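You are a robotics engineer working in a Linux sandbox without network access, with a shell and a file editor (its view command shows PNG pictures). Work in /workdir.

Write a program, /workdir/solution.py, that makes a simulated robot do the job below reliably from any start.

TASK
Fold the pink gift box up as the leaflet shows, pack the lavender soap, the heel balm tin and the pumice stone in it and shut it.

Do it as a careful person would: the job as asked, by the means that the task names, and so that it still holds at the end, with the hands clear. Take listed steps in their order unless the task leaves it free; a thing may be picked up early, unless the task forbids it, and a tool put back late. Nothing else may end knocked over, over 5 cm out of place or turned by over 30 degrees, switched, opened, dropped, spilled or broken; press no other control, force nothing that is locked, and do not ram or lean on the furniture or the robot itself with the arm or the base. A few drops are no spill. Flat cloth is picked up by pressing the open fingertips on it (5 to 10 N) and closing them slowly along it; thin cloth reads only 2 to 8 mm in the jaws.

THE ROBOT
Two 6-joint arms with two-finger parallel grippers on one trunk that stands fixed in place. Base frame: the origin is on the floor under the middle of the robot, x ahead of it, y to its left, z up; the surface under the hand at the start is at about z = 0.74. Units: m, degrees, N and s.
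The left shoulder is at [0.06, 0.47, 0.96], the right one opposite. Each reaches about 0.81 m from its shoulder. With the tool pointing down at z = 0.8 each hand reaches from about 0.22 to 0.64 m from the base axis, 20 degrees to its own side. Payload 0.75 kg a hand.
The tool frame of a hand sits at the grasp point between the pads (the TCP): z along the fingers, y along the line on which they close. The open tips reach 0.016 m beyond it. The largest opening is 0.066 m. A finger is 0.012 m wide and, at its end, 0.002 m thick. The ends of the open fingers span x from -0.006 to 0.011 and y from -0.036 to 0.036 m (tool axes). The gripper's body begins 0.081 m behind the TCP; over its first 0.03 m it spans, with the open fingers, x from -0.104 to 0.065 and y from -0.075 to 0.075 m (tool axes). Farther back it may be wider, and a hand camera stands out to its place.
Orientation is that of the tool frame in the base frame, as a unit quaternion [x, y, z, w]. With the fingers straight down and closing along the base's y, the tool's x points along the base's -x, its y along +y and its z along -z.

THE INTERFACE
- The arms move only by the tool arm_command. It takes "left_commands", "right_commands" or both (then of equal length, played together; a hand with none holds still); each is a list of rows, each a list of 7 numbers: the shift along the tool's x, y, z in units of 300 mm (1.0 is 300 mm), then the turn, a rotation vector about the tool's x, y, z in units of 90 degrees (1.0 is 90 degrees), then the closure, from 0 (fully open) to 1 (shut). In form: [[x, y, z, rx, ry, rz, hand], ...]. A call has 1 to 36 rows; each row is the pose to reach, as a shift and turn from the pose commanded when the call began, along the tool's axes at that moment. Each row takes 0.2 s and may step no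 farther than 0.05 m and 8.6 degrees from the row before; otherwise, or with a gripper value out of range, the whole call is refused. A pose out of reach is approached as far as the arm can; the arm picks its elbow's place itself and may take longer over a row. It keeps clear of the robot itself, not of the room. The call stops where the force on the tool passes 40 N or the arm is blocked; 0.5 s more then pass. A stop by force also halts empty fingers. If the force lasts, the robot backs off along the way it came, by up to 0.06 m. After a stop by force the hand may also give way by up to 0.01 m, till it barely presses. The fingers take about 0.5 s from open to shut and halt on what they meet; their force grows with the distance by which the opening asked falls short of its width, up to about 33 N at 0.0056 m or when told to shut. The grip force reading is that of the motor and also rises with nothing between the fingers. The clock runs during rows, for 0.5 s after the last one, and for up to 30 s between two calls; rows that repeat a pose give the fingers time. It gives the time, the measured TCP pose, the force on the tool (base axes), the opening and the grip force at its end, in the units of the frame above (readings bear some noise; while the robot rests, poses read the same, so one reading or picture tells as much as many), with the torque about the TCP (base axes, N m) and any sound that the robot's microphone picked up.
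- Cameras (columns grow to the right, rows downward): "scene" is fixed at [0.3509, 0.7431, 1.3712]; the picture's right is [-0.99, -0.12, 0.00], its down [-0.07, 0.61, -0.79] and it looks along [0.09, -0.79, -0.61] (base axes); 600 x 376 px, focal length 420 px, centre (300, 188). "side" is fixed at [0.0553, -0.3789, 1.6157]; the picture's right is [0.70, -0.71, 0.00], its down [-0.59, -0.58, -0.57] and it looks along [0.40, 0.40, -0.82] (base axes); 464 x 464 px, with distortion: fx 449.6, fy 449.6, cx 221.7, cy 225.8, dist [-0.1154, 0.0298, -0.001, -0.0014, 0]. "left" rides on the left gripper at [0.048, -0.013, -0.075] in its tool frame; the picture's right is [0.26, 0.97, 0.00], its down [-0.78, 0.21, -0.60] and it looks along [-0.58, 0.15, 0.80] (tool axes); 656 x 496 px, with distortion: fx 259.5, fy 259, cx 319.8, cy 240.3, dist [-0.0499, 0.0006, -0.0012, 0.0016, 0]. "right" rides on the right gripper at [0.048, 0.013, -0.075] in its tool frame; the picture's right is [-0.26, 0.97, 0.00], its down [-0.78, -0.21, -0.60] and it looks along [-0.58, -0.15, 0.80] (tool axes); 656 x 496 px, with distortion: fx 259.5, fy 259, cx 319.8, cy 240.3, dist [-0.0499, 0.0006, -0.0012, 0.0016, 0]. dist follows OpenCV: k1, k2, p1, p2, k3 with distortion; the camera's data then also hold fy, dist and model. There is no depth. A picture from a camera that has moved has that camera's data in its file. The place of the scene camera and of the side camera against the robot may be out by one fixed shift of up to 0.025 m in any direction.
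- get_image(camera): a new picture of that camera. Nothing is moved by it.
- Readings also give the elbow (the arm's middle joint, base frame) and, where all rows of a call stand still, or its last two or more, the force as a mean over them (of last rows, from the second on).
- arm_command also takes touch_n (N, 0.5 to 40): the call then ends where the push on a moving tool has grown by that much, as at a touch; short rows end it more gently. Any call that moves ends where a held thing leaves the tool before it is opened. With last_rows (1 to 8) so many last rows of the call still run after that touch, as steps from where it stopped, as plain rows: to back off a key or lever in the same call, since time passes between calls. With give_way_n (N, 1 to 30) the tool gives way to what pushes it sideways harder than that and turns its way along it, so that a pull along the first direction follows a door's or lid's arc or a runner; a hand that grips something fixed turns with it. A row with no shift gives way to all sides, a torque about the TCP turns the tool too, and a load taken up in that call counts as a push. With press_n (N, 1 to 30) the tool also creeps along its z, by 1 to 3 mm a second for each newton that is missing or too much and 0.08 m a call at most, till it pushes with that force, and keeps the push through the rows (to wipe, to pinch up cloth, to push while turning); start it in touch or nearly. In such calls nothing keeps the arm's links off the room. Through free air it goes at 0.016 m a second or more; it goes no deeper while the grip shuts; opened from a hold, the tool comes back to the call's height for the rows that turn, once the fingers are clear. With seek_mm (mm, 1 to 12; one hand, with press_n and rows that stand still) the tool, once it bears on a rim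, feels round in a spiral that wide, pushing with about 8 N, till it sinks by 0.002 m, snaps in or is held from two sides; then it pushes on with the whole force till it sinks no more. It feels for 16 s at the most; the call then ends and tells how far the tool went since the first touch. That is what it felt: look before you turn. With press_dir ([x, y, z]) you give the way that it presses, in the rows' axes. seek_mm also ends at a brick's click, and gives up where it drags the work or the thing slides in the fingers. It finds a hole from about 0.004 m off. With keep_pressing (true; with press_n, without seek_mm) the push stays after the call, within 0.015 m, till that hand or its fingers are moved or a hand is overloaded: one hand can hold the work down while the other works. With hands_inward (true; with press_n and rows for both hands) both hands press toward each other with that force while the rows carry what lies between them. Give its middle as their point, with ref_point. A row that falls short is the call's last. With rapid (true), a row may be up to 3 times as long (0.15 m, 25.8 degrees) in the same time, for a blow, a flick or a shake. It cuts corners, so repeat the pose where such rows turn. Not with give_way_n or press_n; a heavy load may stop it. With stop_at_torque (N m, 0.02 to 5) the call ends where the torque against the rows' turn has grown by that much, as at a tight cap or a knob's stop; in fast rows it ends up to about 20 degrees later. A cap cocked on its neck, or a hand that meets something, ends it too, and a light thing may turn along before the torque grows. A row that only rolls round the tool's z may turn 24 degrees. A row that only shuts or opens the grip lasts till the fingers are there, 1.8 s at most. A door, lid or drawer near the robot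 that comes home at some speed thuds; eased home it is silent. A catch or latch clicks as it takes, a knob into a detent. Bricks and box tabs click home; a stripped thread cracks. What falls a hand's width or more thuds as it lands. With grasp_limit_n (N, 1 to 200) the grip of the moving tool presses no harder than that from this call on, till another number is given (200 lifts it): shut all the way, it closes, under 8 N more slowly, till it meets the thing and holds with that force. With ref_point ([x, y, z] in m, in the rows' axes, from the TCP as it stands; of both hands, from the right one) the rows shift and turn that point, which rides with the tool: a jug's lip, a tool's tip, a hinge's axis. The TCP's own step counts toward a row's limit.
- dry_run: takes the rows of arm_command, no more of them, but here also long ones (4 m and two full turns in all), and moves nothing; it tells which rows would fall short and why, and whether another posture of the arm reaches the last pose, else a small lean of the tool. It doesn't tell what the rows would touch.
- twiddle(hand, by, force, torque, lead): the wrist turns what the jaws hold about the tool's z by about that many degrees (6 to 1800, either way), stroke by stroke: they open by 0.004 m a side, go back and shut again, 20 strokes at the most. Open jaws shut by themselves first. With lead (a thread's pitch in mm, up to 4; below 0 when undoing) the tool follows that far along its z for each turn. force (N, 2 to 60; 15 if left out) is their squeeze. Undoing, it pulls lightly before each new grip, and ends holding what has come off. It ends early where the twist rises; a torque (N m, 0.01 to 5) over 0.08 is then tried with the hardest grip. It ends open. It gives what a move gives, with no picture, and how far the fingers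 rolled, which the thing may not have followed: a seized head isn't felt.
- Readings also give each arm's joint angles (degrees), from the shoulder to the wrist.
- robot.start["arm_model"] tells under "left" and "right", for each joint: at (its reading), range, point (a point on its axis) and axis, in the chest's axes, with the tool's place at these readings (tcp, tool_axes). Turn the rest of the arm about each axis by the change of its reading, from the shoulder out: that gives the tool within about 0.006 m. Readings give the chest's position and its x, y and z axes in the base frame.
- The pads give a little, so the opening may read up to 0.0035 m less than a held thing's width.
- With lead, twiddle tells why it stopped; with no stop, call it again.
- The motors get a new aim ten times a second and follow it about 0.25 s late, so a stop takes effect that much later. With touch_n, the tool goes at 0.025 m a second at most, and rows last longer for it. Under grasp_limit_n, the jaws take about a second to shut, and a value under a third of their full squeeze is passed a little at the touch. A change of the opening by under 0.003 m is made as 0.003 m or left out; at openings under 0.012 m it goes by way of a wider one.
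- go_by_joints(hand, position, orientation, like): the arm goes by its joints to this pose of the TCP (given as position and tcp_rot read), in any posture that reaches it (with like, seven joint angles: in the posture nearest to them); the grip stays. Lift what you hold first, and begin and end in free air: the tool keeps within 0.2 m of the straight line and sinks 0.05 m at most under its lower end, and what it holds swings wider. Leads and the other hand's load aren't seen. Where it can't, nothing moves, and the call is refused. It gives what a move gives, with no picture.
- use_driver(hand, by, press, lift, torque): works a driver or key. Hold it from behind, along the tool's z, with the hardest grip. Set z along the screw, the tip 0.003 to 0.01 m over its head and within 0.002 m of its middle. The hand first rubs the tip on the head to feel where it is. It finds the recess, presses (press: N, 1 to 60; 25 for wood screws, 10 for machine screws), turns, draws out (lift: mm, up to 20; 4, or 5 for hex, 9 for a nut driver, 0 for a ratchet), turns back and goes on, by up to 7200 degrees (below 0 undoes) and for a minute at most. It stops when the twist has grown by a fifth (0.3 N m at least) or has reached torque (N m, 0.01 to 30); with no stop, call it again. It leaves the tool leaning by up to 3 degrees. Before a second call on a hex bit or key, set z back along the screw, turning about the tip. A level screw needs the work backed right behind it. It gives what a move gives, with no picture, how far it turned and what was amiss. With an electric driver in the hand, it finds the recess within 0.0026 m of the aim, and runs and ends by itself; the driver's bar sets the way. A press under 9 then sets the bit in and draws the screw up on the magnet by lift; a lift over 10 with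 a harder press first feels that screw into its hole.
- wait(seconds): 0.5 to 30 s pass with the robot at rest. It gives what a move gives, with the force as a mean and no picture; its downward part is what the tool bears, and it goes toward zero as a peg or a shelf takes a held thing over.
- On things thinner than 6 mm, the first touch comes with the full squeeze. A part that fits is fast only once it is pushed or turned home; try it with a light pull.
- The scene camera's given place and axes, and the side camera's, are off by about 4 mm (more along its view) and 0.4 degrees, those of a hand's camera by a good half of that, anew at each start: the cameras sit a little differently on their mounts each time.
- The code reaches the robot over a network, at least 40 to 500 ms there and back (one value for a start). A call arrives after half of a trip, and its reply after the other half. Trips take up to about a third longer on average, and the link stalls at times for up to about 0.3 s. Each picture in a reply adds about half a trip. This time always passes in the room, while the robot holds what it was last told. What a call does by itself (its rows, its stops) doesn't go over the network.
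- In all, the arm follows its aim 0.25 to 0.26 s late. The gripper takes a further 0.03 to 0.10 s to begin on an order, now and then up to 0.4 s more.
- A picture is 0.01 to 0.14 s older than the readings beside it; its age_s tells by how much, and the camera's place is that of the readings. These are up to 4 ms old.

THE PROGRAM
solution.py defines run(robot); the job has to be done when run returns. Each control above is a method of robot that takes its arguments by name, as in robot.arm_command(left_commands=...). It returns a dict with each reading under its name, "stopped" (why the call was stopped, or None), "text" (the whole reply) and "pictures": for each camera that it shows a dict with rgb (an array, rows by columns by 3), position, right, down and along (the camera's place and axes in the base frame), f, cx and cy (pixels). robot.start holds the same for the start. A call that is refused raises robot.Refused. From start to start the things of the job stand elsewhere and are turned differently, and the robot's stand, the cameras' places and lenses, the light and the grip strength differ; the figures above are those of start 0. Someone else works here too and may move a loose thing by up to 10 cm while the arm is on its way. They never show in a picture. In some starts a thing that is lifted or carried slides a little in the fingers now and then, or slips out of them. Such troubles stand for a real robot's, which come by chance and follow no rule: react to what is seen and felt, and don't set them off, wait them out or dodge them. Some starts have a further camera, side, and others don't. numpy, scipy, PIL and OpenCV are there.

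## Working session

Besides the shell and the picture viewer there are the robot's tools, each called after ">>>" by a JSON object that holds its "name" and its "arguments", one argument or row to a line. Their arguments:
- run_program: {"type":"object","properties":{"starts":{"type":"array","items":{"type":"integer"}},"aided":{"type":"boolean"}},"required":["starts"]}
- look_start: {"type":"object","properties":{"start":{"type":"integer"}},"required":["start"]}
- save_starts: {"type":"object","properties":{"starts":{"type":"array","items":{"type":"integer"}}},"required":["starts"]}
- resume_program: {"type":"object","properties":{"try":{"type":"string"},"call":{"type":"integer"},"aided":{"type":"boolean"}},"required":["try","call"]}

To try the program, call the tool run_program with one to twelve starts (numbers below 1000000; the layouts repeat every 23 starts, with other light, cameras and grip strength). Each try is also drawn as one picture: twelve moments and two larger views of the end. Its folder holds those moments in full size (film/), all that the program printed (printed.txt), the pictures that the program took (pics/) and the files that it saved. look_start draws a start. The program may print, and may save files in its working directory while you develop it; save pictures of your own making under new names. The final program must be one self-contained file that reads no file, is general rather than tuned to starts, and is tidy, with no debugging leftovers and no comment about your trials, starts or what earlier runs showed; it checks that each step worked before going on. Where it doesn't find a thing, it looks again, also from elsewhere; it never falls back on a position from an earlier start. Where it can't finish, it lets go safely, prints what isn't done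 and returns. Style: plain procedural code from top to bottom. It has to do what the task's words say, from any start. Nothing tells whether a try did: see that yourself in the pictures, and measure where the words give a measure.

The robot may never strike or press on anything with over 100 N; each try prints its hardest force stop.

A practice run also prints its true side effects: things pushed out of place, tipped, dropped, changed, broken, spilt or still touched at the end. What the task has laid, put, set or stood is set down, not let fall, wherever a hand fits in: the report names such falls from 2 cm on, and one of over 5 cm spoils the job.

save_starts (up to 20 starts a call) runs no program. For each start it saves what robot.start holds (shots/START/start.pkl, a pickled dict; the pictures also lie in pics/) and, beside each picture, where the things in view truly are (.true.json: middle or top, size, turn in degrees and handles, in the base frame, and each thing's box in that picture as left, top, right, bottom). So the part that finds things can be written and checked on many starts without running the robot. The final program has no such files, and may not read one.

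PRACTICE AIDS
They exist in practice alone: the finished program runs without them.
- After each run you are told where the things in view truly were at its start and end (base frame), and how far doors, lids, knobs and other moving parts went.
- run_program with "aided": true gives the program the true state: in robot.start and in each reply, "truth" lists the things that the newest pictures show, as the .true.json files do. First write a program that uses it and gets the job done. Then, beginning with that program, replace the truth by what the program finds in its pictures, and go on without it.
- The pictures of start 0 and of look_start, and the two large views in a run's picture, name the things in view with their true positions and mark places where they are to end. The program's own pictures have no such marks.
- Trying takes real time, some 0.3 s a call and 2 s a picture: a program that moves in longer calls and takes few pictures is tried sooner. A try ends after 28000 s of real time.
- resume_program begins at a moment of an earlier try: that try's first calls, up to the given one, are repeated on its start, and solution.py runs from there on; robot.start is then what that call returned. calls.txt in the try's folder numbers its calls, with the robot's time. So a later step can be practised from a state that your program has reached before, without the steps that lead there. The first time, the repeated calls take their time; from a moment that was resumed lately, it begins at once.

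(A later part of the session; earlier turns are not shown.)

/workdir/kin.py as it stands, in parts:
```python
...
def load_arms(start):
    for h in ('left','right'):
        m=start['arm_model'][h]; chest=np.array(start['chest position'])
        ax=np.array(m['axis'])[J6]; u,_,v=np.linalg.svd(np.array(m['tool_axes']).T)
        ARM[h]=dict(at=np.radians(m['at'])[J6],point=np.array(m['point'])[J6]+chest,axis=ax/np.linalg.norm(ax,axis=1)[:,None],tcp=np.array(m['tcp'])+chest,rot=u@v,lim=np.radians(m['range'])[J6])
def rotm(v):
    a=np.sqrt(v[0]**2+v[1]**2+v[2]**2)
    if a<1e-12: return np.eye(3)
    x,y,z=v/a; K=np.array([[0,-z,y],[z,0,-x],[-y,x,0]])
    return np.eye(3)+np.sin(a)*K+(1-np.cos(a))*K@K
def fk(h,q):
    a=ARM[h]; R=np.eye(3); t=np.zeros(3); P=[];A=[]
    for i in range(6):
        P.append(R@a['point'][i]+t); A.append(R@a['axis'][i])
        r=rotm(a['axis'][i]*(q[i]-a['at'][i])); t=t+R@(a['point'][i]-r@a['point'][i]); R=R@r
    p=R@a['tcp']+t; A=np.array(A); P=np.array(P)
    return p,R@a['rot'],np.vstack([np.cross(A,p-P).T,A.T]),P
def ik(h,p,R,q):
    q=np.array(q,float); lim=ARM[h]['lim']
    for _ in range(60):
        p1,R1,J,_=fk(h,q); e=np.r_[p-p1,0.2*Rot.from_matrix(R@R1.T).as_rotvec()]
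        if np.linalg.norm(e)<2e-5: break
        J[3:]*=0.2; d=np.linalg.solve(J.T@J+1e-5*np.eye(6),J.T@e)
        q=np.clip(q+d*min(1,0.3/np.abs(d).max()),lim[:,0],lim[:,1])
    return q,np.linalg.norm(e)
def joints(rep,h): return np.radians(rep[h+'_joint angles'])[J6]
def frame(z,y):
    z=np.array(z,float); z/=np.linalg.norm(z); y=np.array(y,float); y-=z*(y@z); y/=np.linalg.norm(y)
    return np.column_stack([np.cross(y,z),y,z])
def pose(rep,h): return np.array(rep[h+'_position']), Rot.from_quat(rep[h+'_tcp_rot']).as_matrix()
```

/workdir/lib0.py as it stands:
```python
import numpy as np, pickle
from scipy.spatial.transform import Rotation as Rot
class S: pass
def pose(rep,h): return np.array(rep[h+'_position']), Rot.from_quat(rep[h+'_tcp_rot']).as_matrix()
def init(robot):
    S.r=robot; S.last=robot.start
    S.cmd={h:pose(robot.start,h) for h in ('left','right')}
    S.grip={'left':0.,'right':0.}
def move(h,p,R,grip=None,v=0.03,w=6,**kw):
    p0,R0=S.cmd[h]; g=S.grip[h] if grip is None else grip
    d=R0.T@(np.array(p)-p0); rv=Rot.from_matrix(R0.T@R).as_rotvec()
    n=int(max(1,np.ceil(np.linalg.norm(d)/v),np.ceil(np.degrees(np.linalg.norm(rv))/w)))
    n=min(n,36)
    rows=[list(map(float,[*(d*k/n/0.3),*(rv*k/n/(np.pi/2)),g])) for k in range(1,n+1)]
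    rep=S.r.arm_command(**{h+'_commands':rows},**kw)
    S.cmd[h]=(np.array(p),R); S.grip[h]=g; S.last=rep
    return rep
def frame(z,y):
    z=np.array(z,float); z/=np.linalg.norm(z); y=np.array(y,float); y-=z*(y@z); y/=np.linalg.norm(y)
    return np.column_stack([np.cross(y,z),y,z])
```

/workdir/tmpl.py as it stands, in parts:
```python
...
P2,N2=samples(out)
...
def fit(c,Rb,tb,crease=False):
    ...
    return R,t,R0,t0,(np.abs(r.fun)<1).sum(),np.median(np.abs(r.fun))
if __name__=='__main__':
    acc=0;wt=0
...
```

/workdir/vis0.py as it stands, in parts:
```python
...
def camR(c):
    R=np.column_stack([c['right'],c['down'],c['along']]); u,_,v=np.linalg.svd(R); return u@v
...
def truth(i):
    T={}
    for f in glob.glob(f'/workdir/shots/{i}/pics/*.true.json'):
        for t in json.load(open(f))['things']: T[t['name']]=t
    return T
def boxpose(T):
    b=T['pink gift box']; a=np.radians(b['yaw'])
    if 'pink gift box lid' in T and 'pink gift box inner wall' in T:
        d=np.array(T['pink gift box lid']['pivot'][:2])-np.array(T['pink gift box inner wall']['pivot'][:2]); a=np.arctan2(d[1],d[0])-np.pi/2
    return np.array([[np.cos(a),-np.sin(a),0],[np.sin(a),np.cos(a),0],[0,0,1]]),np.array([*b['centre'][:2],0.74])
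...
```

```bash
cd /workdir; cat > ana1.py <<'E'
from tmpl import *
from kin import *
import sys
np.set_printoptions(linewidth=200,suppress=True,precision=2)
st,log=pickle.load(open(sys.argv[1],'rb')); load_arms(st)
prev={h:joints(st,h) for h in ('left','right')}
for h,(p,R),rep,c in log:
    q=joints(rep,h); qc,e=ik(h,p,R,q); pm,Rm=pose(rep,h); pf,Rf,J,_=fk(h,q)
    tau=J.T@np.r_[rep[h+'_ft_force'],rep[h+'_wrist_torque']]
    if h=='left':print(h[0],'fk',np.round((pf-pm)*1000,1),'mv',np.round(np.degrees(q-prev[h]),1),'lag',np.degrees(qc-q),'tau',tau,'dp',np.round((pm-p)*1000,1)); 
    prev[h]=q
E
python3 ana1.py runs/004_start0/log.pkl | head -42
```

```text
l fk [0.1 0.2 0.5] mv [-40.3 -38.   57.8   0.7 -20.9 -40.1] lag [-0.2  -0.01 -0.25 -0.68  0.01 -0.15] tau [ 0.11  0.02 -1.28  0.11 -0.73  0.06] dp [-2.  -3.2 -1.8]
l fk [-0.1 -0.2 -0.1] mv [ 29.8  36.1 -10.5 -16.7 -33.1 -25.8] lag [ 0.32  0.77 -0.38 -0.72 -0.54 -0.07] tau [-1.03  0.33  1.9   0.02  1.24  0.13] dp [-1.2  3.2  3.9]
l fk [0.3 0.4 0.1] mv [  1.    0.1  -5.5  18.4   6.5 -15. ] lag [ 0.41  0.45 -0.56  0.17  0.48 -0.02] tau [-0.09  0.74  1.95 -0.05  0.98  0.06] dp [1.7 2.9 1. ]
l fk [-0.1  0.2  0.3] mv [ 0.   3.  -4.6 32.6  6.1 46.2] lag [ 0.36  0.03  0.47  0.13 -0.3   0.57] tau [-0.52 -0.58 -1.21 -0.   -0.58 -0.12] dp [3.8 0.3 2.1]
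l fk [0.  0.2 0.2] mv [  5.6 -12.    9.3 -40.5  -2.4  18.8] lag [ 0.39 -0.59  0.5  -0.82 -0.12  0.32] tau [-0.41  0.01 -2.15 -0.25 -1.42 -0.04] dp [ 1.5 -1.  -2.4]
l fk [-0.1  0.3 -0. ] mv [ 0.  -0.3  0.2 -0.4  0.3  0. ] lag [ 0.39 -0.65 -0.03 -0.37  0.26  0.23] tau [-0.12  0.99 -0.73 -0.06 -0.93 -0.03] dp [ 1.4  1.  -4.9]
l fk [-0.1  0.4  0.1] mv [ 0.  -0.4  0.   0.   0.7  0. ] lag [ 0.39 -0.59 -0.36 -0.31  0.24  0.14] tau [-0.31  1.36  0.19 -0.09 -0.44 -0.01] dp [ 0.3  2.5 -6.3]
l fk [0.2 0.4 0.2] mv [ 0.  -0.8 -0.5  0.   1.5  0. ] lag [ 0.39 -0.47 -0.55 -0.22  0.09 -0.04] tau [-0.59  1.39  0.62 -0.18 -0.19  0.03] dp [-0.6  3.7 -6.5]
l fk [0.  0.3 0.3] mv [ 0.   0.   0.   0.  -1.2  0. ] lag [ 0.39  0.2   0.15 -0.31 -0.07  0.14] tau [ 0.02 -0.03  0.14  0.05  0.19  0.04] dp [2.  0.5 1.9]
l fk [0.4 0.1 0.3] mv [ 0.   0.3  0.3  0.  -1.2  0. ] lag [ 0.39  0.61  0.49 -0.42 -0.21  0.32] tau [-0.32 -1.05 -1.06 -0.14 -0.23  0.01] dp [ 2.8 -1.1  6.6]
l fk [0.3 0.1 0.5] mv [ 0.   0.5  0.   0.   0.  -0.3] lag [-0.15  0.63 -0.31 -0.32  0.02 -0.  ] tau [0.1  0.66 2.29 0.21 1.2  0.08] dp [-2.5 -0.6  2.7]
l fk [ 0.3  0.5 -0.3] mv [-1.1  1.1 -1.5  0.1  0.4 -1.2] lag [-0.11  0.61 -0.48 -0.22  0.11 -0.01] tau [0.58 0.21 1.81 0.28 1.03 0.01] dp [-2.5 -0.2  2.5]
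l fk [-0.3  0.2 -0.1] mv [ 0.1 -1.8  3.6  0.  -1.2  0.1] lag [ 0.47 -0.45  0.32 -0.44 -0.16  0.83] tau [-0.53 -0.12 -2.29 -0.34 -1.37 -0.07] dp [ 2.5  0.9 -1.7]
l fk [-0.5  0.4 -0.5] mv [ 1.8  1.1 -2.6 -0.2  1.2  1.9] lag [ 0.47  0.99 -0.99 -0.39  0.17  0.67] tau [-0.16  0.41  2.2   0.06  1.23 -0.01] dp [-0.2  4.4  3. ]
l fk [-0.3  0.2  0.1] mv [-0.2  0.   0.8  0.  -0.4 -0.2] lag [-0.21 -0.29  0.19 -0.32 -0.21  0.02] tau [ 0.45  0.1  -2.16  0.13 -1.4   0.04] dp [-1.5 -1.8 -1.4]
l fk [-0.3  0.1  0.3] mv [0. 0. 0. 0. 0. 0.] lag [-0.21 -0.29  0.19 -0.32 -0.21  0.02] tau [ 0.55  0.23 -1.88  0.22 -1.27  0.08] dp [-1.5 -1.7 -1.6]
l fk [-0.1  0.1  0.6] mv [  2.6   8.1 -17.4  -0.6  13.  -41.2] lag [ 0.4   0.84 -0.65 -0.2   0.05 -0.41] tau [-0.57  0.58  2.39 -0.04  1.49  0.07] dp [0.7 3.6 2.9]
l fk [-0.3  0.6 -0.2] mv [-29.1   3.2   6.6  48.3 -12.1 -92. ] lag [-0.2   0.72 -1.19 -0.61  0.64  0.28] tau [ 0.7   0.41  2.03 -0.38  1.15  0.03] dp [-3.5 -1.2  1.2]
l fk [ 0.1  0.3 -0.2] mv [ 36.   -9.1  21.  -80.  -26.6 123.6] lag [ 0.27  0.88 -0.52  0.21  0.25 -0.18] tau [-0.39 -0.83  0.36 -0.05  0.38 -0.03] dp [1.  1.6 4.8]
l fk [ 0.   0.6 -0. ] mv [-24.9   0.9 -14.8  56.6  19.4 -79. ] lag [-0.25  0.88 -0.91 -0.    0.44 -0.57] tau [ 0.21  0.25  2.23 -0.17  1.32  0.06] dp [-3.4 -0.3  2.7]
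l fk [ 0.4  0.4 -0.1] mv [ 0.   0.1 -0.5  0.4  0.8 -0.4] lag [-0.25  0.44 -0.72 -0.58  0.26  0.1 ] tau [ 0.5   0.66  2.03 -0.09  1.05  0.03] dp [-4.5 -1.5  0.4]
l fk [0.4 0.3 0. ] mv [ 0.   0.  -0.2  0.   0.6  0. ] lag [-0.24  0.11 -0.84 -0.75  0.28  0.37] tau [0.42 0.94 1.36 0.02 0.54 0.03] dp [-5.5 -1.3 -3. ]
l fk [-0.3  0.4  0.2] mv [ 0.  -0.1 -0.4 -0.3  1.2  0.2] lag [-0.24 -0.44 -1.11 -0.78  0.34  0.69] tau [-0.    1.88  1.19 -0.21  0.04 -0.06] dp [-6.3 -0.4 -9.2]
l fk [0.3 0.1 0.5] mv [ 0.   0.  -0.1  0.1 -1.   0.1] lag [-0.25  0.2  -0.34 -0.55  0.09  0.07] tau [ 0.5  -0.08 -0.79  0.21 -0.37  0.02] dp [-3.4 -2.1 -0.2]
l fk [ 0.3 -0.1  0.6] mv [ 0.   0.1  0.4  0.3 -1.3 -0.6] lag [-0.25  0.78 -0.11 -0.5   0.14  0.13] tau [ 0.33 -0.83 -0.86  0.22 -0.18  0.04] dp [-1.6 -2.9  5.9]
l fk [0.1 0.4 0.2] mv [-0.4  0.8 -0.5  0.   0.5 -0.2] lag [-0.23  0.67 -0.72 -0.51  0.15  0.08] tau [ 0.43 -0.02  1.75 -0.02  1.13  0.06] dp [-4.2 -1.3  2. ]
l fk [-0.2  0.7 -0.5] mv [-0.8  1.5 -2.   0.   0.8 -0.5] lag [-0.17  0.56 -0.98 -0.54  0.39  0.11] tau [ 0.43  0.42  2.02 -0.1   1.15  0.06] dp [-4.1 -0.8  0.5]
l fk [0.1 0.3 0.3] mv [ 0.  -1.8  3.6  0.4 -1.2 -0.7] lag [-0.15 -0.67  0.31 -0.44 -0.19  0.05] tau [-0.26  0.26 -1.96  0.14 -1.28  0.03] dp [-1.2 -2.6 -3.9]
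l fk [-0.2  0.1 -0.3] mv [ 1.7  0.5 -1.9 -0.6  0.1  2.4] lag [ 0.33  0.76 -0.89 -0.78  0.22  0.59] tau [ 0.35  0.54  2.49 -0.22  1.39 -0.05] dp [-1.5  2.4  2.5]
l fk [ 0.4  0.6 -0.1] mv [-0.5  0.   0.6  0.1  0.  -0.9] lag [-0.24 -0.22  0.09 -0.4  -0.06  0.03] tau [-0.15 -0.44 -2.13  0.21 -1.18  0.05] dp [-2.2 -3.1 -0.9]
l fk [-0.  -0.2  0.1] mv [ 0.   0.   0.   0.1  0.  -0.1] lag [-0.24 -0.22  0.09 -0.5  -0.06  0.13] tau [ 0.18  0.19 -1.7   0.21 -1.13  0.03] dp [-1.9 -2.6 -1.1]
l fk [-0.3 -0.3  0.4] mv [ 10.4  23.5 -27.  -15.7   7.7 -11.3] lag [ 0.31  0.74 -0.71 -0.54  0.12 -0.16] tau [-0.79  1.33  2.72 -0.14  1.59  0.14] dp [0.3 2.4 3.2]
l fk [0.1 0.1 0.5] mv [  2.  -19.4  34.5 -25.7 -24.   22.2] lag [ 0.47 -0.92  0.79 -0.69 -0.15  0.79] tau [-0.5   0.36 -1.73 -0.25 -0.95 -0.01] dp [ 3.4  0.4 -4.6]
l fk [-0.2  0.2  0.4] mv [ 13.6  11.6 -22.4   3.9  20.4 119.4] lag [ 0.33  0.4  -0.19  0.23 -0.23 -0.07] tau [-0.79  0.24  1.98 -0.06  1.39 -0.04] dp [3.  2.7 2.4]
l fk [-0.8  0.  -0.4] mv [-22.5  -6.    5.7  35.4  -1.1 -45.8] lag [-0.29 -0.63 -1.21  0.05  0.84 -0.47] tau [ 0.24  1.62  0.96 -0.07  0.06  0.02] dp [ -4.6   1.9 -11.3]
l fk [-0.2 -0.   0.5] mv [ 0.  -0.1 -0.8  0.3  1.3 -0.4] lag [-0.29 -0.87 -0.67 -0.38  0.11  0.14] tau [-0.06  1.97  1.09 -0.16  0.01  0.04] dp [ -5.8   0.4 -11.5]
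l fk [-0.5  0.1  0.2] mv [ 0.  -0.3 -0.3  0.   0.6 -0.1] lag [-0.29 -0.9  -0.64 -0.51  0.08  0.46] tau [-0.3   1.96  1.17 -0.25  0.03 -0.01] dp [ -5.6  -0.1 -11.3]
l fk [-0.7 -0.1  0.2] mv [ 0.  -0.5 -0.6 -0.1  1.1  0.2] lag [-0.29 -1.04 -0.61 -0.65  0.15  0.68] tau [-0.04  1.92  1.1  -0.16 -0.   -0.02] dp [ -5.3  -0.5 -12.3]
l fk [-0.3 -0.1  0.9] mv [ 0.   0.  -0.1  0.  -0.9  0. ] lag [-0.29 -0.4   0.06 -0.41 -0.12  0.26] tau [-0.07  0.34 -0.92  0.05 -0.71  0.02] dp [-2.6 -2.3 -3.9]
l fk [-0.2 -0.4  0.4] mv [ 0.   0.   0.4  0.2 -1.1 -0.3] lag [-0.29  0.27  0.19 -0.35 -0.16  0.13] tau [ 0.21 -0.69 -0.99  0.21 -0.35  0.06] dp [-1.4 -2.9  3.2]
l fk [ 0.1  0.8 -0.3] mv [-0.5  0.4 -0.2  0.   0.3 -0.3] lag [-0.17  0.56 -0.82 -0.38  0.13  0.21] tau [0.81 0.15 1.96 0.1  1.29 0.06] dp [-4.1 -0.7  1.2]
l fk [0.2 0.8 0.2] mv [-0.8  1.5 -2.8  0.   1.4 -0.4] lag [-0.1   0.46 -0.49 -0.45 -0.05  0.2 ] tau [0.66 0.42 2.32 0.03 1.49 0.1 ] dp [-3.1 -1.2  1.6]
```

```bash
cd /workdir; cat > ana2.py <<'E'
from tmpl import *
import tmpl
tmpl.P2[:,1]+=0.0007
from kin import *
import sys
np.set_printoptions(linewidth=200,suppress=True,precision=2)
st,log=pickle.load(open(sys.argv[1],'rb')); load_arms(st)
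Rb,tb=boxpose(truth(int(sys.argv[2])))
D={'left':[],'right':[]}; ims=[]
for h,(p,R),rep,c in log:
    if c is None: continue
    f=fit(c,Rb,tb)
    if f is None: continue
    Rc,tc,R0,t0,n,md=f
    pm,Rm=pose(rep,h); q,_=ik(h,pm,Rm,joints(rep,h)); qc,_=ik(h,p,R,q)
    rel=camR(c).T@(pm-np.array(c['position'])); Rt=Rb@Rc@camR(c).T@Rm; pt=Rb@(tc+Rc@rel)+tb
    print(h[0],n,round(md,2),np.round(np.degrees(q)),'base',np.degrees(Rot.from_matrix(Rt@Rm.T).as_rotvec()),(pt-pm)*1000,'tool',np.degrees(Rot.from_matrix(Rm.T@Rt).as_rotvec()),Rm.T@(pt-pm)*1000)
    if n>50 and md<0.3: D[h].append((q,qc,pm,Rm,pt,Rt))
pickle.dump((st,D),open('D%s.pkl'%sys.argv[2],'wb'))
E
python3 ana2.py runs/004_start0/log.pkl 0
cat > ana3.py <<'E'
from kin import *
import pickle,sys
from scipy.optimize import least_squares
np.set_printoptions(linewidth=200,suppress=True,precision=2)
st,D=pickle.load(open('D%s.pkl'%sys.argv[1],'rb')); load_arms(st)
for h in D:
  for name,mask in (('tool',[0]*6+[1]*6+[0]*9),('joints',[1]*6+[0]*15),('joints+tool',[1]*12+[0]*9),('j+t+grav',[1]*15+[0]*6),('j+t+g+lash',[1]*21)):
    mask=np.array(mask)
    def res(x,pr=True):
        x=x*mask; r=[]
        for q,qc,pm,Rm,pt,Rt in D[h]:
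            _,_,J,P=fk(h,q); g=np.zeros(6)
            for k,j in enumerate((1,2,4)):
                g[j]=x[12+k]*np.cross(J[3:,j],(pm+P[4])/2-P[j])[2]/0.3
            p,R,_,_=fk(h,q+x[:6]+g+x[15:]*np.tanh((qc-q)/0.004)); p=p+R@x[9:12]; R=R@rotm(x[6:9])
            r+=list((p-pt)*1000)+list(np.degrees(Rot.from_matrix(R@Rt.T).as_rotvec())*3)
        return np.r_[r,x*10] if pr else np.array(r).reshape(-1,6)
    x=least_squares(res,np.zeros(21)).x; r=res(x,False)
    print(h,name,'rms',r[:,:3].std(0),r[:,3:].std(0)/3,'dq',np.degrees(x[:6]),'tool',np.degrees(x[6:9]),x[9:12]*1000,np.degrees(x[12:]))
E
python3 ana3.py 0
```

```text
l 87 0.11 [ 44.  26. 103. -16.  44. -12.] base [-1.04  1.46  1.24] [-1.91 -0.71  3.16] tool [ 1.68 -0.06 -1.39] [-0.09 -1.24 -3.55]
l 94 0.12 [ 45.  26.  97.   2.  51. -27.] base [-1.73  0.92  0.59] [-1.21  0.61  3.16] tool [ 1.37 -1.3  -0.77] [ 0.62 -0.87 -3.26]
l 119 0.13 [45. 29. 92. 35. 57. 19.] base [-1.86  0.53  0.83] [3.19 0.29 5.77] tool [ 2.05  0.02 -0.46] [-1.81 -2.13 -5.98]
l 120 0.13 [ 50.  17. 102.  -6.  54.  38.] base [-1.31  1.42  0.59] [-0.47 -0.09  3.08] tool [ 1.53  1.03 -0.82] [-0.01 -0.22 -3.11]
l 112 0.25 [53. 25. 85. -7. 67. -3.] base [-1.51  1.62  0.21] [-1.4   0.84  2.73] tool [ 2.16 -0.42 -0.35] [ 1.32 -0.45 -2.86]
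l 87 0.16 [ 24.  28.  91.  42.  56. -95.] base [-1.89 -0.1   0.96] [1.32 1.79 7.88] tool [-0.82 -1.86 -0.62] [-3.02  1.24 -7.51]
l 93 0.12 [ 60.  19. 112. -38.  29.  28.] base [-0.86  0.76  1.14] [-1.13  2.7   1.09] tool [ 0.5   0.04 -1.54] [ 2.25  0.77 -2.03]
l 101 0.2 [ 35.  20.  97.  18.  48. -50.] base [-1.79  0.37  0.74] [-1.17  0.58  5.23] tool [ 0.5  -1.64 -0.97] [-1.06 -1.04 -5.18]
l 61 0.19 [ 46.  45.  69.   3.  56. -62.] base [-2.27  1.85 -0.24] [1.45 0.54 2.19] tool [ 1.12 -2.71 -0.23] [ 0.67  1.51 -2.12]
l 92 0.13 [ 48.  25. 104. -22.  33. -40.] base [-0.71  0.85  1.55] [-4.69  1.33  3.61] tool [ 0.62 -0.21 -1.79] [-0.   -3.04 -5.26]
l 113 0.17 [ 61.  37.  81. -19.  53.  79.] base [-0.89  1.48  0.46] [-0.61  3.66  2.4 ] tool [ 0.5   1.54 -0.76] [-0.65  3.53 -2.58]
l 85 0.18 [39. 31. 87. 17. 52. 33.] base [-1.5   0.64  0.68] [1.79 1.04 4.52] tool [ 1.46  0.5  -0.86] [-1.83 -0.48 -4.6 ]
l 115 0.11 [ 33.   6. 121.  36.  37. -68.] base [-1.74  0.05  1.13] [0.33 0.37 4.82] tool [-0.08 -1.71 -1.17] [-2.15  0.21 -4.33]
l 57 0.3 [ 47.  57.  42.  -0.  81. -37.] base [-2.04  1.5  -0.22] [-1.43 -0.51  3.24] tool [ 1.71 -1.87  0.2 ] [-0.37 -1.45 -3.24]
r 115 0.12 [ 65.  29.  93. -33.  29.  24.] base [ 3.2   0.82 -1.73] [-5.    4.72  2.26] tool [-0.64 -1.86  3.17] [-3.63  5.78 -2.4 ]
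r 109 0.1 [ 62.  42.  60.  -0.  72. -57.] base [ 1.41 -0.94 -3.76] [-1.29  5.4  -0.76] tool [ 1.73 -0.41  3.73] [-5.3  -1.36  1.22]
r 94 0.26 [ 62.  41.  79.  -1.  42. -57.] base [ 1.63 -0.2  -3.37] [-2.61  7.93  0.9 ] tool [ 1.54 -0.38  3.39] [-8.2  -1.53  0.93]
r 114 0.13 [57. 40. 82.  3. 49. 28.] base [ 1.06 -1.07 -3.54] [-1.1   3.77 -0.81] tool [-0.02 -1.86  3.37] [-0.55  3.73  1.37]
r 94 0.08 [56. 39. 67. 14. 50. 54.] base [ 1.04  0.1  -3.69] [-1.57  1.96 -1.39] tool [-0.87 -1.48  3.42] [1.83 1.01 1.97]
r 59 0.16 [51. 38. 75. 14. 62. 54.] base [ 0.09 -2.49 -3.2 ] [-5.3   2.4  -3.16] tool [-0.9  -2.99  2.59] [5.12 0.79 4.11]
r 83 0.11 [51. 37. 80. 19. 56. 42.] base [-0.32 -0.81 -3.85] [-1.    2.08 -2.69] tool [-0.24 -1.83  3.49] [0.64 1.22 3.27]
r 120 0.26 [  33.   40.   87.   46.   49. -109.] base [-1.27  0.48 -3.34] [-0.72  3.18 -0.97] tool [1.13 1.33 3.15] [-2.07 -0.34  2.69]
r 124 0.13 [ 51.  25.  97.   2.  41. -18.] base [ 1.53 -0.64 -3.43] [-0.81  5.53  0.21] tool [ 1.04 -1.44  3.37] [-4.65  2.92  1.06]
r 114 0.07 [ 43.  59.  40.  29.  79. -35.] base [-0.85 -0.01 -4.22] [-0.38  2.91 -3.48] tool [ 1.55 -0.8   3.93] [-1.43 -0.33  4.3 ]
r 99 0.08 [ 76.  52.  64. -52.  60. 107.] base [ 3.91 -0.48 -1.03] [-5.56  5.11  0.03] tool [-2.08 -0.34  3.48] [ 4.51  4.71 -3.81]
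r 164 0.16 [ 54.  26.  87.  -9.  58. -43.] base [ 1.88 -1.23 -3.28] [-0.66  6.61 -0.83] tool [ 1.64 -0.89  3.51] [-6.6  -0.46  1.06]
r 117 0.11 [58. 34. 81. -0. 44. -5.] base [ 1.81 -0.06 -3.28] [-0.06  5.64  0.89] tool [ 0.47 -1.53  3.39] [-5.01  2.62  0.87]
r 89 0.1 [52. 28. 97. 14. 36. 46.] base [ 0.92 -0.3  -3.48] [-0.62  2.45 -1.52] tool [-0.72 -1.46  3.23] [0.95 1.7  2.21]
left tool rms [1.35 1.27 1.76] [0.66 0.99 0.68] dq [  0.    99.38  17.16 -11.58 -25.02   2.73] tool [ 1.02 -0.62 -0.82] [-0.44 -0.26 -3.97] [0. 0. 0. 0. 0. 0. 0. 0. 0.]
left joints rms [1.52 1.18 0.99] [0.25 0.27 0.27] dq [-0.68 -0.69  0.53  2.28 -0.2  -1.19] tool [0. 0. 0.] [0. 0. 0.] [0. 0. 0. 0. 0. 0. 0. 0. 0.]
left joints+tool rms [1.06 0.91 0.87] [0.24 0.25 0.29] dq [-0.71 -0.4   0.53  2.25 -0.2  -0.61] tool [ 0.02 -0.26  0.61] [-1.47 -0.38 -2.45] [0. 0. 0. 0. 0. 0. 0. 0. 0.]
left j+t+grav rms [1.1  0.77 0.76] [0.26 0.25 0.3 ] dq [-0.74 -0.73 -0.14  2.29 -0.2  -0.64] tool [ 0.01 -0.21  0.64] [-1.53 -0.44 -2.2 ] [-0.16 -0.81  1.56  0.    0.    0.    0.    0.    0.  ]
left j+t+g+lash rms [1.09 0.76 0.76] [0.26 0.24 0.29] dq [-0.71 -0.62 -0.34  2.28 -0.26 -0.64] tool [ 0.01 -0.18  0.64] [-1.42 -0.44 -2.58] [-0.12 -1.02  1.72 -0.05  0.   -0.01 -0.07 -0.05  0.03]
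right tool rms [2.87 1.92 1.63] [0.89 0.71 0.61] dq [   0.   -389.19   70.14    9.85   56.06   -4.28] tool [ 0.26 -1.14  3.37] [-1.74  1.46  1.35] [0. 0. 0. 0. 0. 0. 0. 0. 0.]
right joints rms [1.52 1.71 1.04] [0.12 0.42 0.22] dq [ 0.69 -0.2   0.65 -1.09 -1.91  4.64] tool [0. 0. 0.] [0. 0. 0.] [0. 0. 0. 0. 0. 0. 0. 0. 0.]
right joints+tool rms [1.14 1.19 0.64] [0.14 0.4  0.22] dq [ 0.81 -0.48  0.83 -1.06 -1.78  2.37] tool [ 0.07 -0.31  2.37] [-0.57 -1.98  1.88] [0. 0. 0. 0. 0. 0. 0. 0. 0.]
right j+t+grav rms [1.12 1.06 0.6 ] [0.17 0.41 0.22] dq [ 0.81 -0.5  -0.32 -1.08 -1.77  2.38] tool [ 0.07 -0.26  2.38] [-0.52 -1.97  1.96] [ 0.01 -1.26  1.63  0.    0.    0.    0.    0.    0.  ]
right j+t+g+lash rms [1.19 1.07 0.38] [0.16 0.38 0.22] dq [ 0.82 -0.51 -0.14  0.06 -1.76  2.42] tool [ 0.04 -0.28  2.42] [-0.51 -1.96  1.84] [ 0.03 -1.05  1.94 -0.01 -0.1  -0.05 -1.2  -0.06  0.07]
```

```bash
cd /workdir; cat > solution.py <<'E'
import sys; sys.path.insert(0,'/workdir')
from lib0 import *
from kin import *
def run(robot):
    init(robot); load_arms(robot.start); log=[]
    def rec(h):
        rep=S.last; c=robot.get_image(camera=h)['pictures'][h]
        log.append((h,dict(S.cmd),{k:v for k,v in rep.items() if k not in('pictures',)},c))
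    move('left',[0.35,0.35,1.0],frame([0,0,-1],[0,1,0]))
    # left camera looks along -y, level
    R=frame([0,-np.cos(0.45),np.sin(0.45)*0+0.0],[1,0,0])
    move('left',[0.38,0.2,0.93],frame([0,-0.7,-0.7],[1,0,0]))
    move('left',[0.38,0.03,0.98],frame([0,-1,0.15],[1,0,0]))
    for g in (0.,1.):
      for a in (-90,-45,0,45,90,):
        if g and a in (-45,45): continue
        a=np.radians(a)
        move('right',[0.38,-0.11,0.88],frame([0,0,-1],[-np.sin(a),np.cos(a),0]),grip=g); S.last=robot.wait(seconds=0.5); rec('left')
    move('left',[0.38,0.2,0.93],frame([0,-0.7,-0.7],[1,0,0]))
    move('right',[0.45,-0.35,0.82],frame([-0.2,0,-1],[0,1,0]))
    for g in (1,0.75,0.5,0.25,0):
        move('right',*S.cmd['right'],grip=g); S.last=robot.wait(seconds=0.5); rec('right')
    pickle.dump((robot.start,log),open('log.pkl','wb'))
E
```

```text
(no output)
```

>>> {"name": "run_program", "arguments": {
  "starts": [6]
}}

```text
start 6: the program ran to its end; ended at 67 s after 44 calls; force stops 0; side effects: none; picture: runs/005_start6/film.png
truly, at the start (base frame, m): pink gift box middle [0.462, -0.007, 0.741], turned 1.0 degrees; lavender soap middle [0.606, -0.235, 0.752], turned -60.0 degrees; pink gift box inside top [0.462, -0.005, 0.743], turned 1.0 degrees; heel balm tin middle [0.452, -0.24, 0.752], turned -107.0 degrees; pumice stone middle [0.298, -0.241, 0.751], turned -73.0 degrees; pink gift box left side middle [0.346, -0.008, 0.741], turned to 0.0 degrees (shut 90.0, open 0.0); pink gift box left back ear middle [0.345, 0.092, 0.741], turned to 0.0 degrees (shut 90.0, open 0.0); pink gift box back wall middle [0.46, 0.094, 0.741], turned to -0.0 degrees (shut 90.0, open 0.0); pink gift box left front ear middle [0.347, -0.11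, 0.741], turned to -0.0 degrees (shut 90.0, open 0.0); pink gift box left lid wing middle [0.354, 0.191, 0.741], turned to 0.0 degrees (shut 90.0, open 0.0); pink gift box lid middle [0.459, 0.19, 0.741], turned to 0.0 degrees (shut 90.0, open 0.0); pink gift box front wall middle [0.463, -0.107, 0.741], turned to -0.0 degrees (shut 90.0, open 0.0); pink gift box wall top middle [0.463, -0.135, 0.741], turned to -0.0 degrees (shut 90.0, open 0.0); pink gift box right side middle [0.577, -0.005, 0.741], turned to 0.0 degrees (shut 90.0, open 0.0); pink gift box inner wall middle [0.463, -0.162, 0.741], turned to 0.0 degrees (shut 90.0, open 0.0); pink gift box right back ear middle [0.576, 0.095, 0.741], turned to 0.0 degrees (shut 90.0, open 0.0)
truly, at the end (base frame, m): pink gift box middle [0.462, -0.007, 0.741], turned 1.0 degrees; lavender soap middle [0.606, -0.235, 0.752], turned -60.0 degrees; pink gift box inside top [0.462, -0.005, 0.743], turned 1.0 degrees; heel balm tin middle [0.452, -0.24, 0.752], turned -107.0 degrees; pumice stone middle [0.298, -0.241, 0.751], turned -73.0 degrees; pink gift box left lid wing middle [0.354, 0.191, 0.741], turned to 0.0 degrees (shut 90.0, open 0.0); pink gift box lid middle [0.459, 0.19, 0.741], turned to 0.0 degrees (shut 90.0, open 0.0); pink gift box inner wall middle [0.463, -0.162, 0.741], turned to 0.0 degrees (shut 90.0, open 0.0); pink gift box left back ear middle [0.345, 0.092, 0.741], turned to 0.0 degrees (shut 90.0, open 0.0); pink gift box lid flap middle [0.458, 0.281, 0.741], turned to 0.0 degrees (shut 90.0, open 0.0); pink gift box back wall middle [0.46, 0.094, 0.741], turned to -0.0 degrees (shut 90.0, open 0.0); pink gift box wall top middle [0.463, -0.135, 0.741], turned to -0.0 degrees (shut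 90.0, open 0.0); pink gift box front wall middle [0.463, -0.107, 0.741], turned to -0.0 degrees (shut 90.0, open 0.0); pink gift box right lid wing middle [0.565, 0.194, 0.741], turned to 0.0 degrees (shut 90.0, open 0.0); pink gift box left front ear middle [0.347, -0.11, 0.741], turned to -0.0 degrees (shut 90.0, open 0.0); pink gift box left side middle [0.346, -0.008, 0.741], turned to 0.0 degrees (shut 90.0, open 0.0)
truly, parts that move: pink gift box left side turns from 90 (shut) to 0 (open) degrees: 0 at the start, 0 to 0 on the way, 0 at the end; pink gift box left back ear turns from 90 (shut) to 0 (open) degrees: 0 at the start, 0 to 0 on the way, 0 at the end; pink gift box back wall turns from 90 (shut) to 0 (open) degrees: -0 at the start, -0 to -0 on the way, -0 at the end; pink gift box left front ear turns from 90 (shut) to 0 (open) degrees: -0 at the start, -0 to -0 on the way, -0 at the end; pink gift box left lid wing turns from 90 (shut) to 0 (open) degrees: 0 at the start, 0 to 0 on the way, 0 at the end; pink gift box lid turns from 90 (shut) to 0 (open) degrees: 0 at the start, 0 to 0 on the way, 0 at the end; pink gift box front wall turns from 90 (shut) to 0 (open) degrees: -0 at the start, -0 to -0 on the way, -0 at the end; pink gift box wall top turns from 90 (shut) to 0 (open) degrees: -0 at the start, -0 to -0 on the way, -0 at the end
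```

```bash
cd /workdir; cat > mont.py <<'E'
import cv2,glob,numpy as np,sys
def mont(fs,cols=3,w=656,out='/workdir/v/a.png',crop=None):
    ims=[]
    for f in fs:
        im=cv2.imread(f) if isinstance(f,str) else f
        if crop: im=im[crop[1]:crop[3],crop[0]:crop[2]]
        h=int(w*0.756) if crop is None else int(w*im.shape[0]/im.shape[1])
        s=min(w/im.shape[1],h/im.shape[0]); r=cv2.resize(im,None,fx=s,fy=s,interpolation=cv2.INTER_AREA if s<1 else cv2.INTER_CUBIC)
        c=np.zeros((h,w,3),np.uint8); c[:r.shape[0],:r.shape[1]]=r[:h,:w]
        if isinstance(f,str): cv2.putText(c,f.split('/')[-1][:-4],(4,14),0,0.5,(0,255,255),1)
        ims.append(c)
    while len(ims)%cols: ims.append(ims[0]*0)
    cv2.imwrite(out,np.vstack([np.hstack(ims[i:i+cols]) for i in range(0,len(ims),cols)]))
if __name__=='__main__':
    mont(sys.argv[3:],int(sys.argv[1]),int(sys.argv[2]))
E
python3 mont.py 4 480 $(ls runs/005_start6/pics/*_left.png | tail -8)  $(ls runs/005_start6/pics/*_right.png | tail -5|sed -n '1p;2p;3p;5p')
```

```text
(no output)
```

View /workdir/v/a.png

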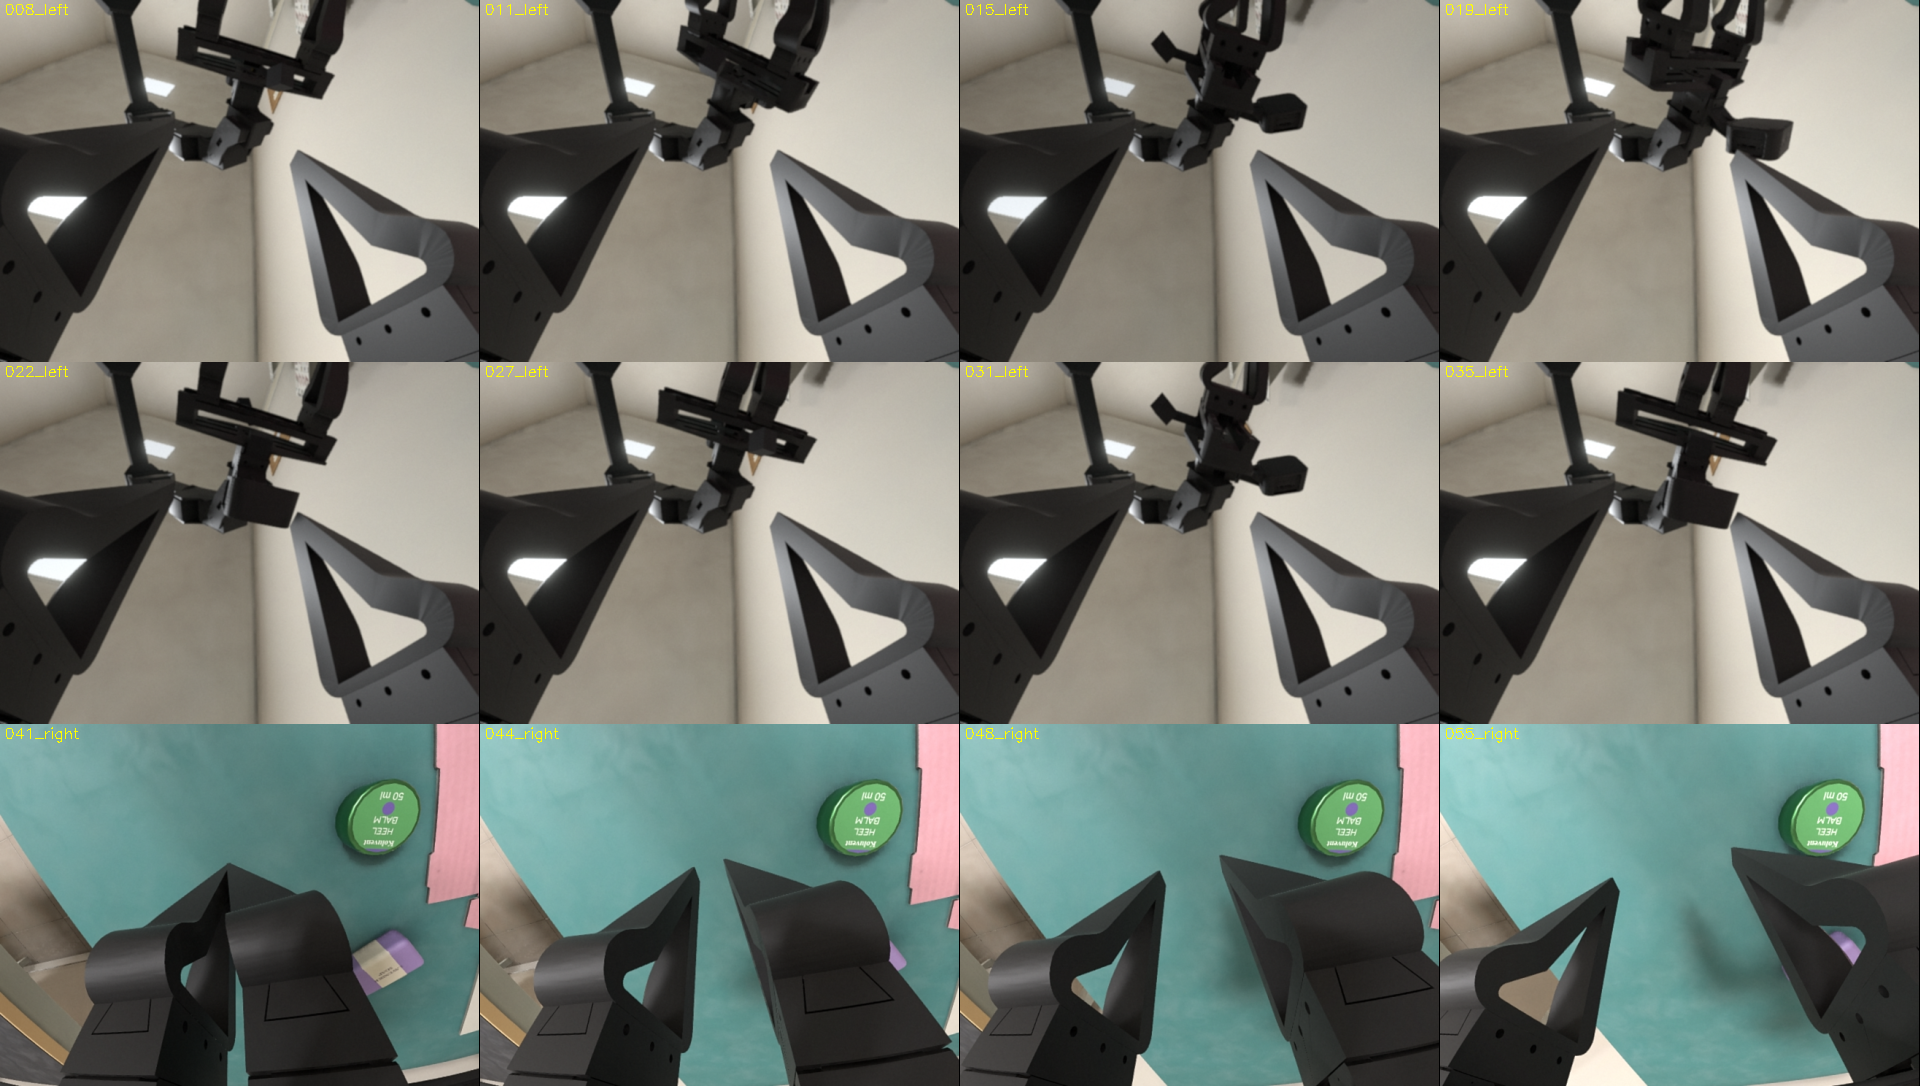

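```bash
cd /workdir; sed -i "s/move('left',\[0.38,0.03,0.98\],frame(\[0,-1,0.15\],\[1,0,0\]))/move('left',[0.38,0.0,0.92],frame([0,-1,0.25],[1,0,0]))/; s/\[0.38,-0.11,0.88\]/[0.38,-0.11,0.93]/; s/for g in (1,0.75,0.5,0.25,0):/for g in ():/" solution.py; grep -n "0.92\|0.93" solution.py
```

```text
12:    move('left',[0.38,0.2,0.93],frame([0,-0.7,-0.7],[1,0,0]))
13:    move('left',[0.38,0.0,0.92],frame([0,-1,0.25],[1,0,0]))
18:        move('right',[0.38,-0.11,0.93],frame([0,0,-1],[-np.sin(a),np.cos(a),0]),grip=g); S.last=robot.wait(seconds=0.5); rec('left')
19:    move('left',[0.38,0.2,0.93],frame([0,-0.7,-0.7],[1,0,0]))
```

>>> {"name": "run_program", "arguments": {
  "starts": [6],
  "aided": true
}}

```text
start 6: the program ran to its end; ended at 55 s after 29 calls; force stops 0; side effects: none; picture: runs/006_start6/film.png
truly, at the start (base frame, m): pink gift box middle [0.462, -0.007, 0.741], turned 1.0 degrees; lavender soap middle [0.606, -0.235, 0.752], turned -60.0 degrees; pink gift box inside top [0.462, -0.005, 0.743], turned 1.0 degrees; heel balm tin middle [0.452, -0.24, 0.752], turned -107.0 degrees; pumice stone middle [0.298, -0.241, 0.751], turned -73.0 degrees; pink gift box left side middle [0.346, -0.008, 0.741], turned to 0.0 degrees (shut 90.0, open 0.0); pink gift box left back ear middle [0.345, 0.092, 0.741], turned to 0.0 degrees (shut 90.0, open 0.0); pink gift box back wall middle [0.46, 0.094, 0.741], turned to -0.0 degrees (shut 90.0, open 0.0); pink gift box left front ear middle [0.347, -0.11, 0.741], turned to -0.0 degrees (shut 90.0, open 0.0); pink gift box left lid wing middle [0.354, 0.191, 0.741], turned to 0.0 degrees (shut 90.0, open 0.0); pink gift box lid middle [0.459, 0.19, 0.741], turned to 0.0 degrees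 (shut 90.0, open 0.0); pink gift box front wall middle [0.463, -0.107, 0.741], turned to -0.0 degrees (shut 90.0, open 0.0); pink gift box wall top middle [0.463, -0.135, 0.741], turned to -0.0 degrees (shut 90.0, open 0.0); pink gift box right side middle [0.577, -0.005, 0.741], turned to 0.0 degrees (shut 90.0, open 0.0); pink gift box inner wall middle [0.463, -0.162, 0.741], turned to 0.0 degrees (shut 90.0, open 0.0); pink gift box right back ear middle [0.576, 0.095, 0.741], turned to 0.0 degrees (shut 90.0, open 0.0)
truly, at the end (base frame, m): pink gift box middle [0.462, -0.007, 0.741], turned 1.0 degrees; lavender soap middle [0.606, -0.235, 0.752], turned -60.0 degrees; pink gift box inside top [0.462, -0.005, 0.743], turned 1.0 degrees; heel balm tin middle [0.452, -0.24, 0.752], turned -107.0 degrees; pumice stone middle [0.298, -0.241, 0.751], turned -73.0 degrees; pink gift box left lid wing middle [0.354, 0.191, 0.741], turned to 0.0 degrees (shut 90.0, open 0.0); pink gift box lid middle [0.459, 0.19, 0.741], turned to 0.0 degrees (shut 90.0, open 0.0); pink gift box inner wall middle [0.463, -0.162, 0.741], turned to 0.0 degrees (shut 90.0, open 0.0); pink gift box left back ear middle [0.345, 0.092, 0.741], turned to 0.0 degrees (shut 90.0, open 0.0); pink gift box lid flap middle [0.458, 0.281, 0.741], turned to 0.0 degrees (shut 90.0, open 0.0); pink gift box back wall middle [0.46, 0.094, 0.741], turned to -0.0 degrees (shut 90.0, open 0.0); pink gift box wall top middle [0.463, -0.135, 0.741], turned to -0.0 degrees (shut 90.0, open 0.0); pink gift box front wall middle [0.463, -0.107, 0.741], turned to -0.0 degrees (shut 90.0, open 0.0); pink gift box right lid wing middle [0.565, 0.194, 0.741], turned to 0.0 degrees (shut 90.0, open 0.0);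 pink gift box left front ear middle [0.347, -0.11, 0.741], turned to -0.0 degrees (shut 90.0, open 0.0); pink gift box left side middle [0.346, -0.008, 0.741], turned to 0.0 degrees (shut 90.0, open 0.0)
truly, parts that move: pink gift box left side turns from 90 (shut) to 0 (open) degrees: 0 at the start, 0 to 0 on the way, 0 at the end; pink gift box left back ear turns from 90 (shut) to 0 (open) degrees: 0 at the start, 0 to 0 on the way, 0 at the end; pink gift box back wall turns from 90 (shut) to 0 (open) degrees: -0 at the start, -0 to -0 on the way, -0 at the end; pink gift box left front ear turns from 90 (shut) to 0 (open) degrees: -0 at the start, -0 to -0 on the way, -0 at the end; pink gift box left lid wing turns from 90 (shut) to 0 (open) degrees: 0 at the start, 0 to 0 on the way, 0 at the end; pink gift box lid turns from 90 (shut) to 0 (open) degrees: 0 at the start, 0 to 0 on the way, 0 at the end; pink gift box front wall turns from 90 (shut) to 0 (open) degrees: -0 at the start, -0 to -0 on the way, -0 at the end; pink gift box wall top turns from 90 (shut) to 0 (open) degrees: -0 at the start, -0 to -0 on the way, -0 at the end
```

```bash
cd /workdir; python3 -c "
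from mont import *
fs=sorted(glob.glob('runs/006_start6/pics/*_left.png'))[1:]
mont([np.uint8((cv2.imread(f)/255.)**0.55*255) for f in fs],4,490,crop=(150,0,520,300))"
```

```text
(no output)
```

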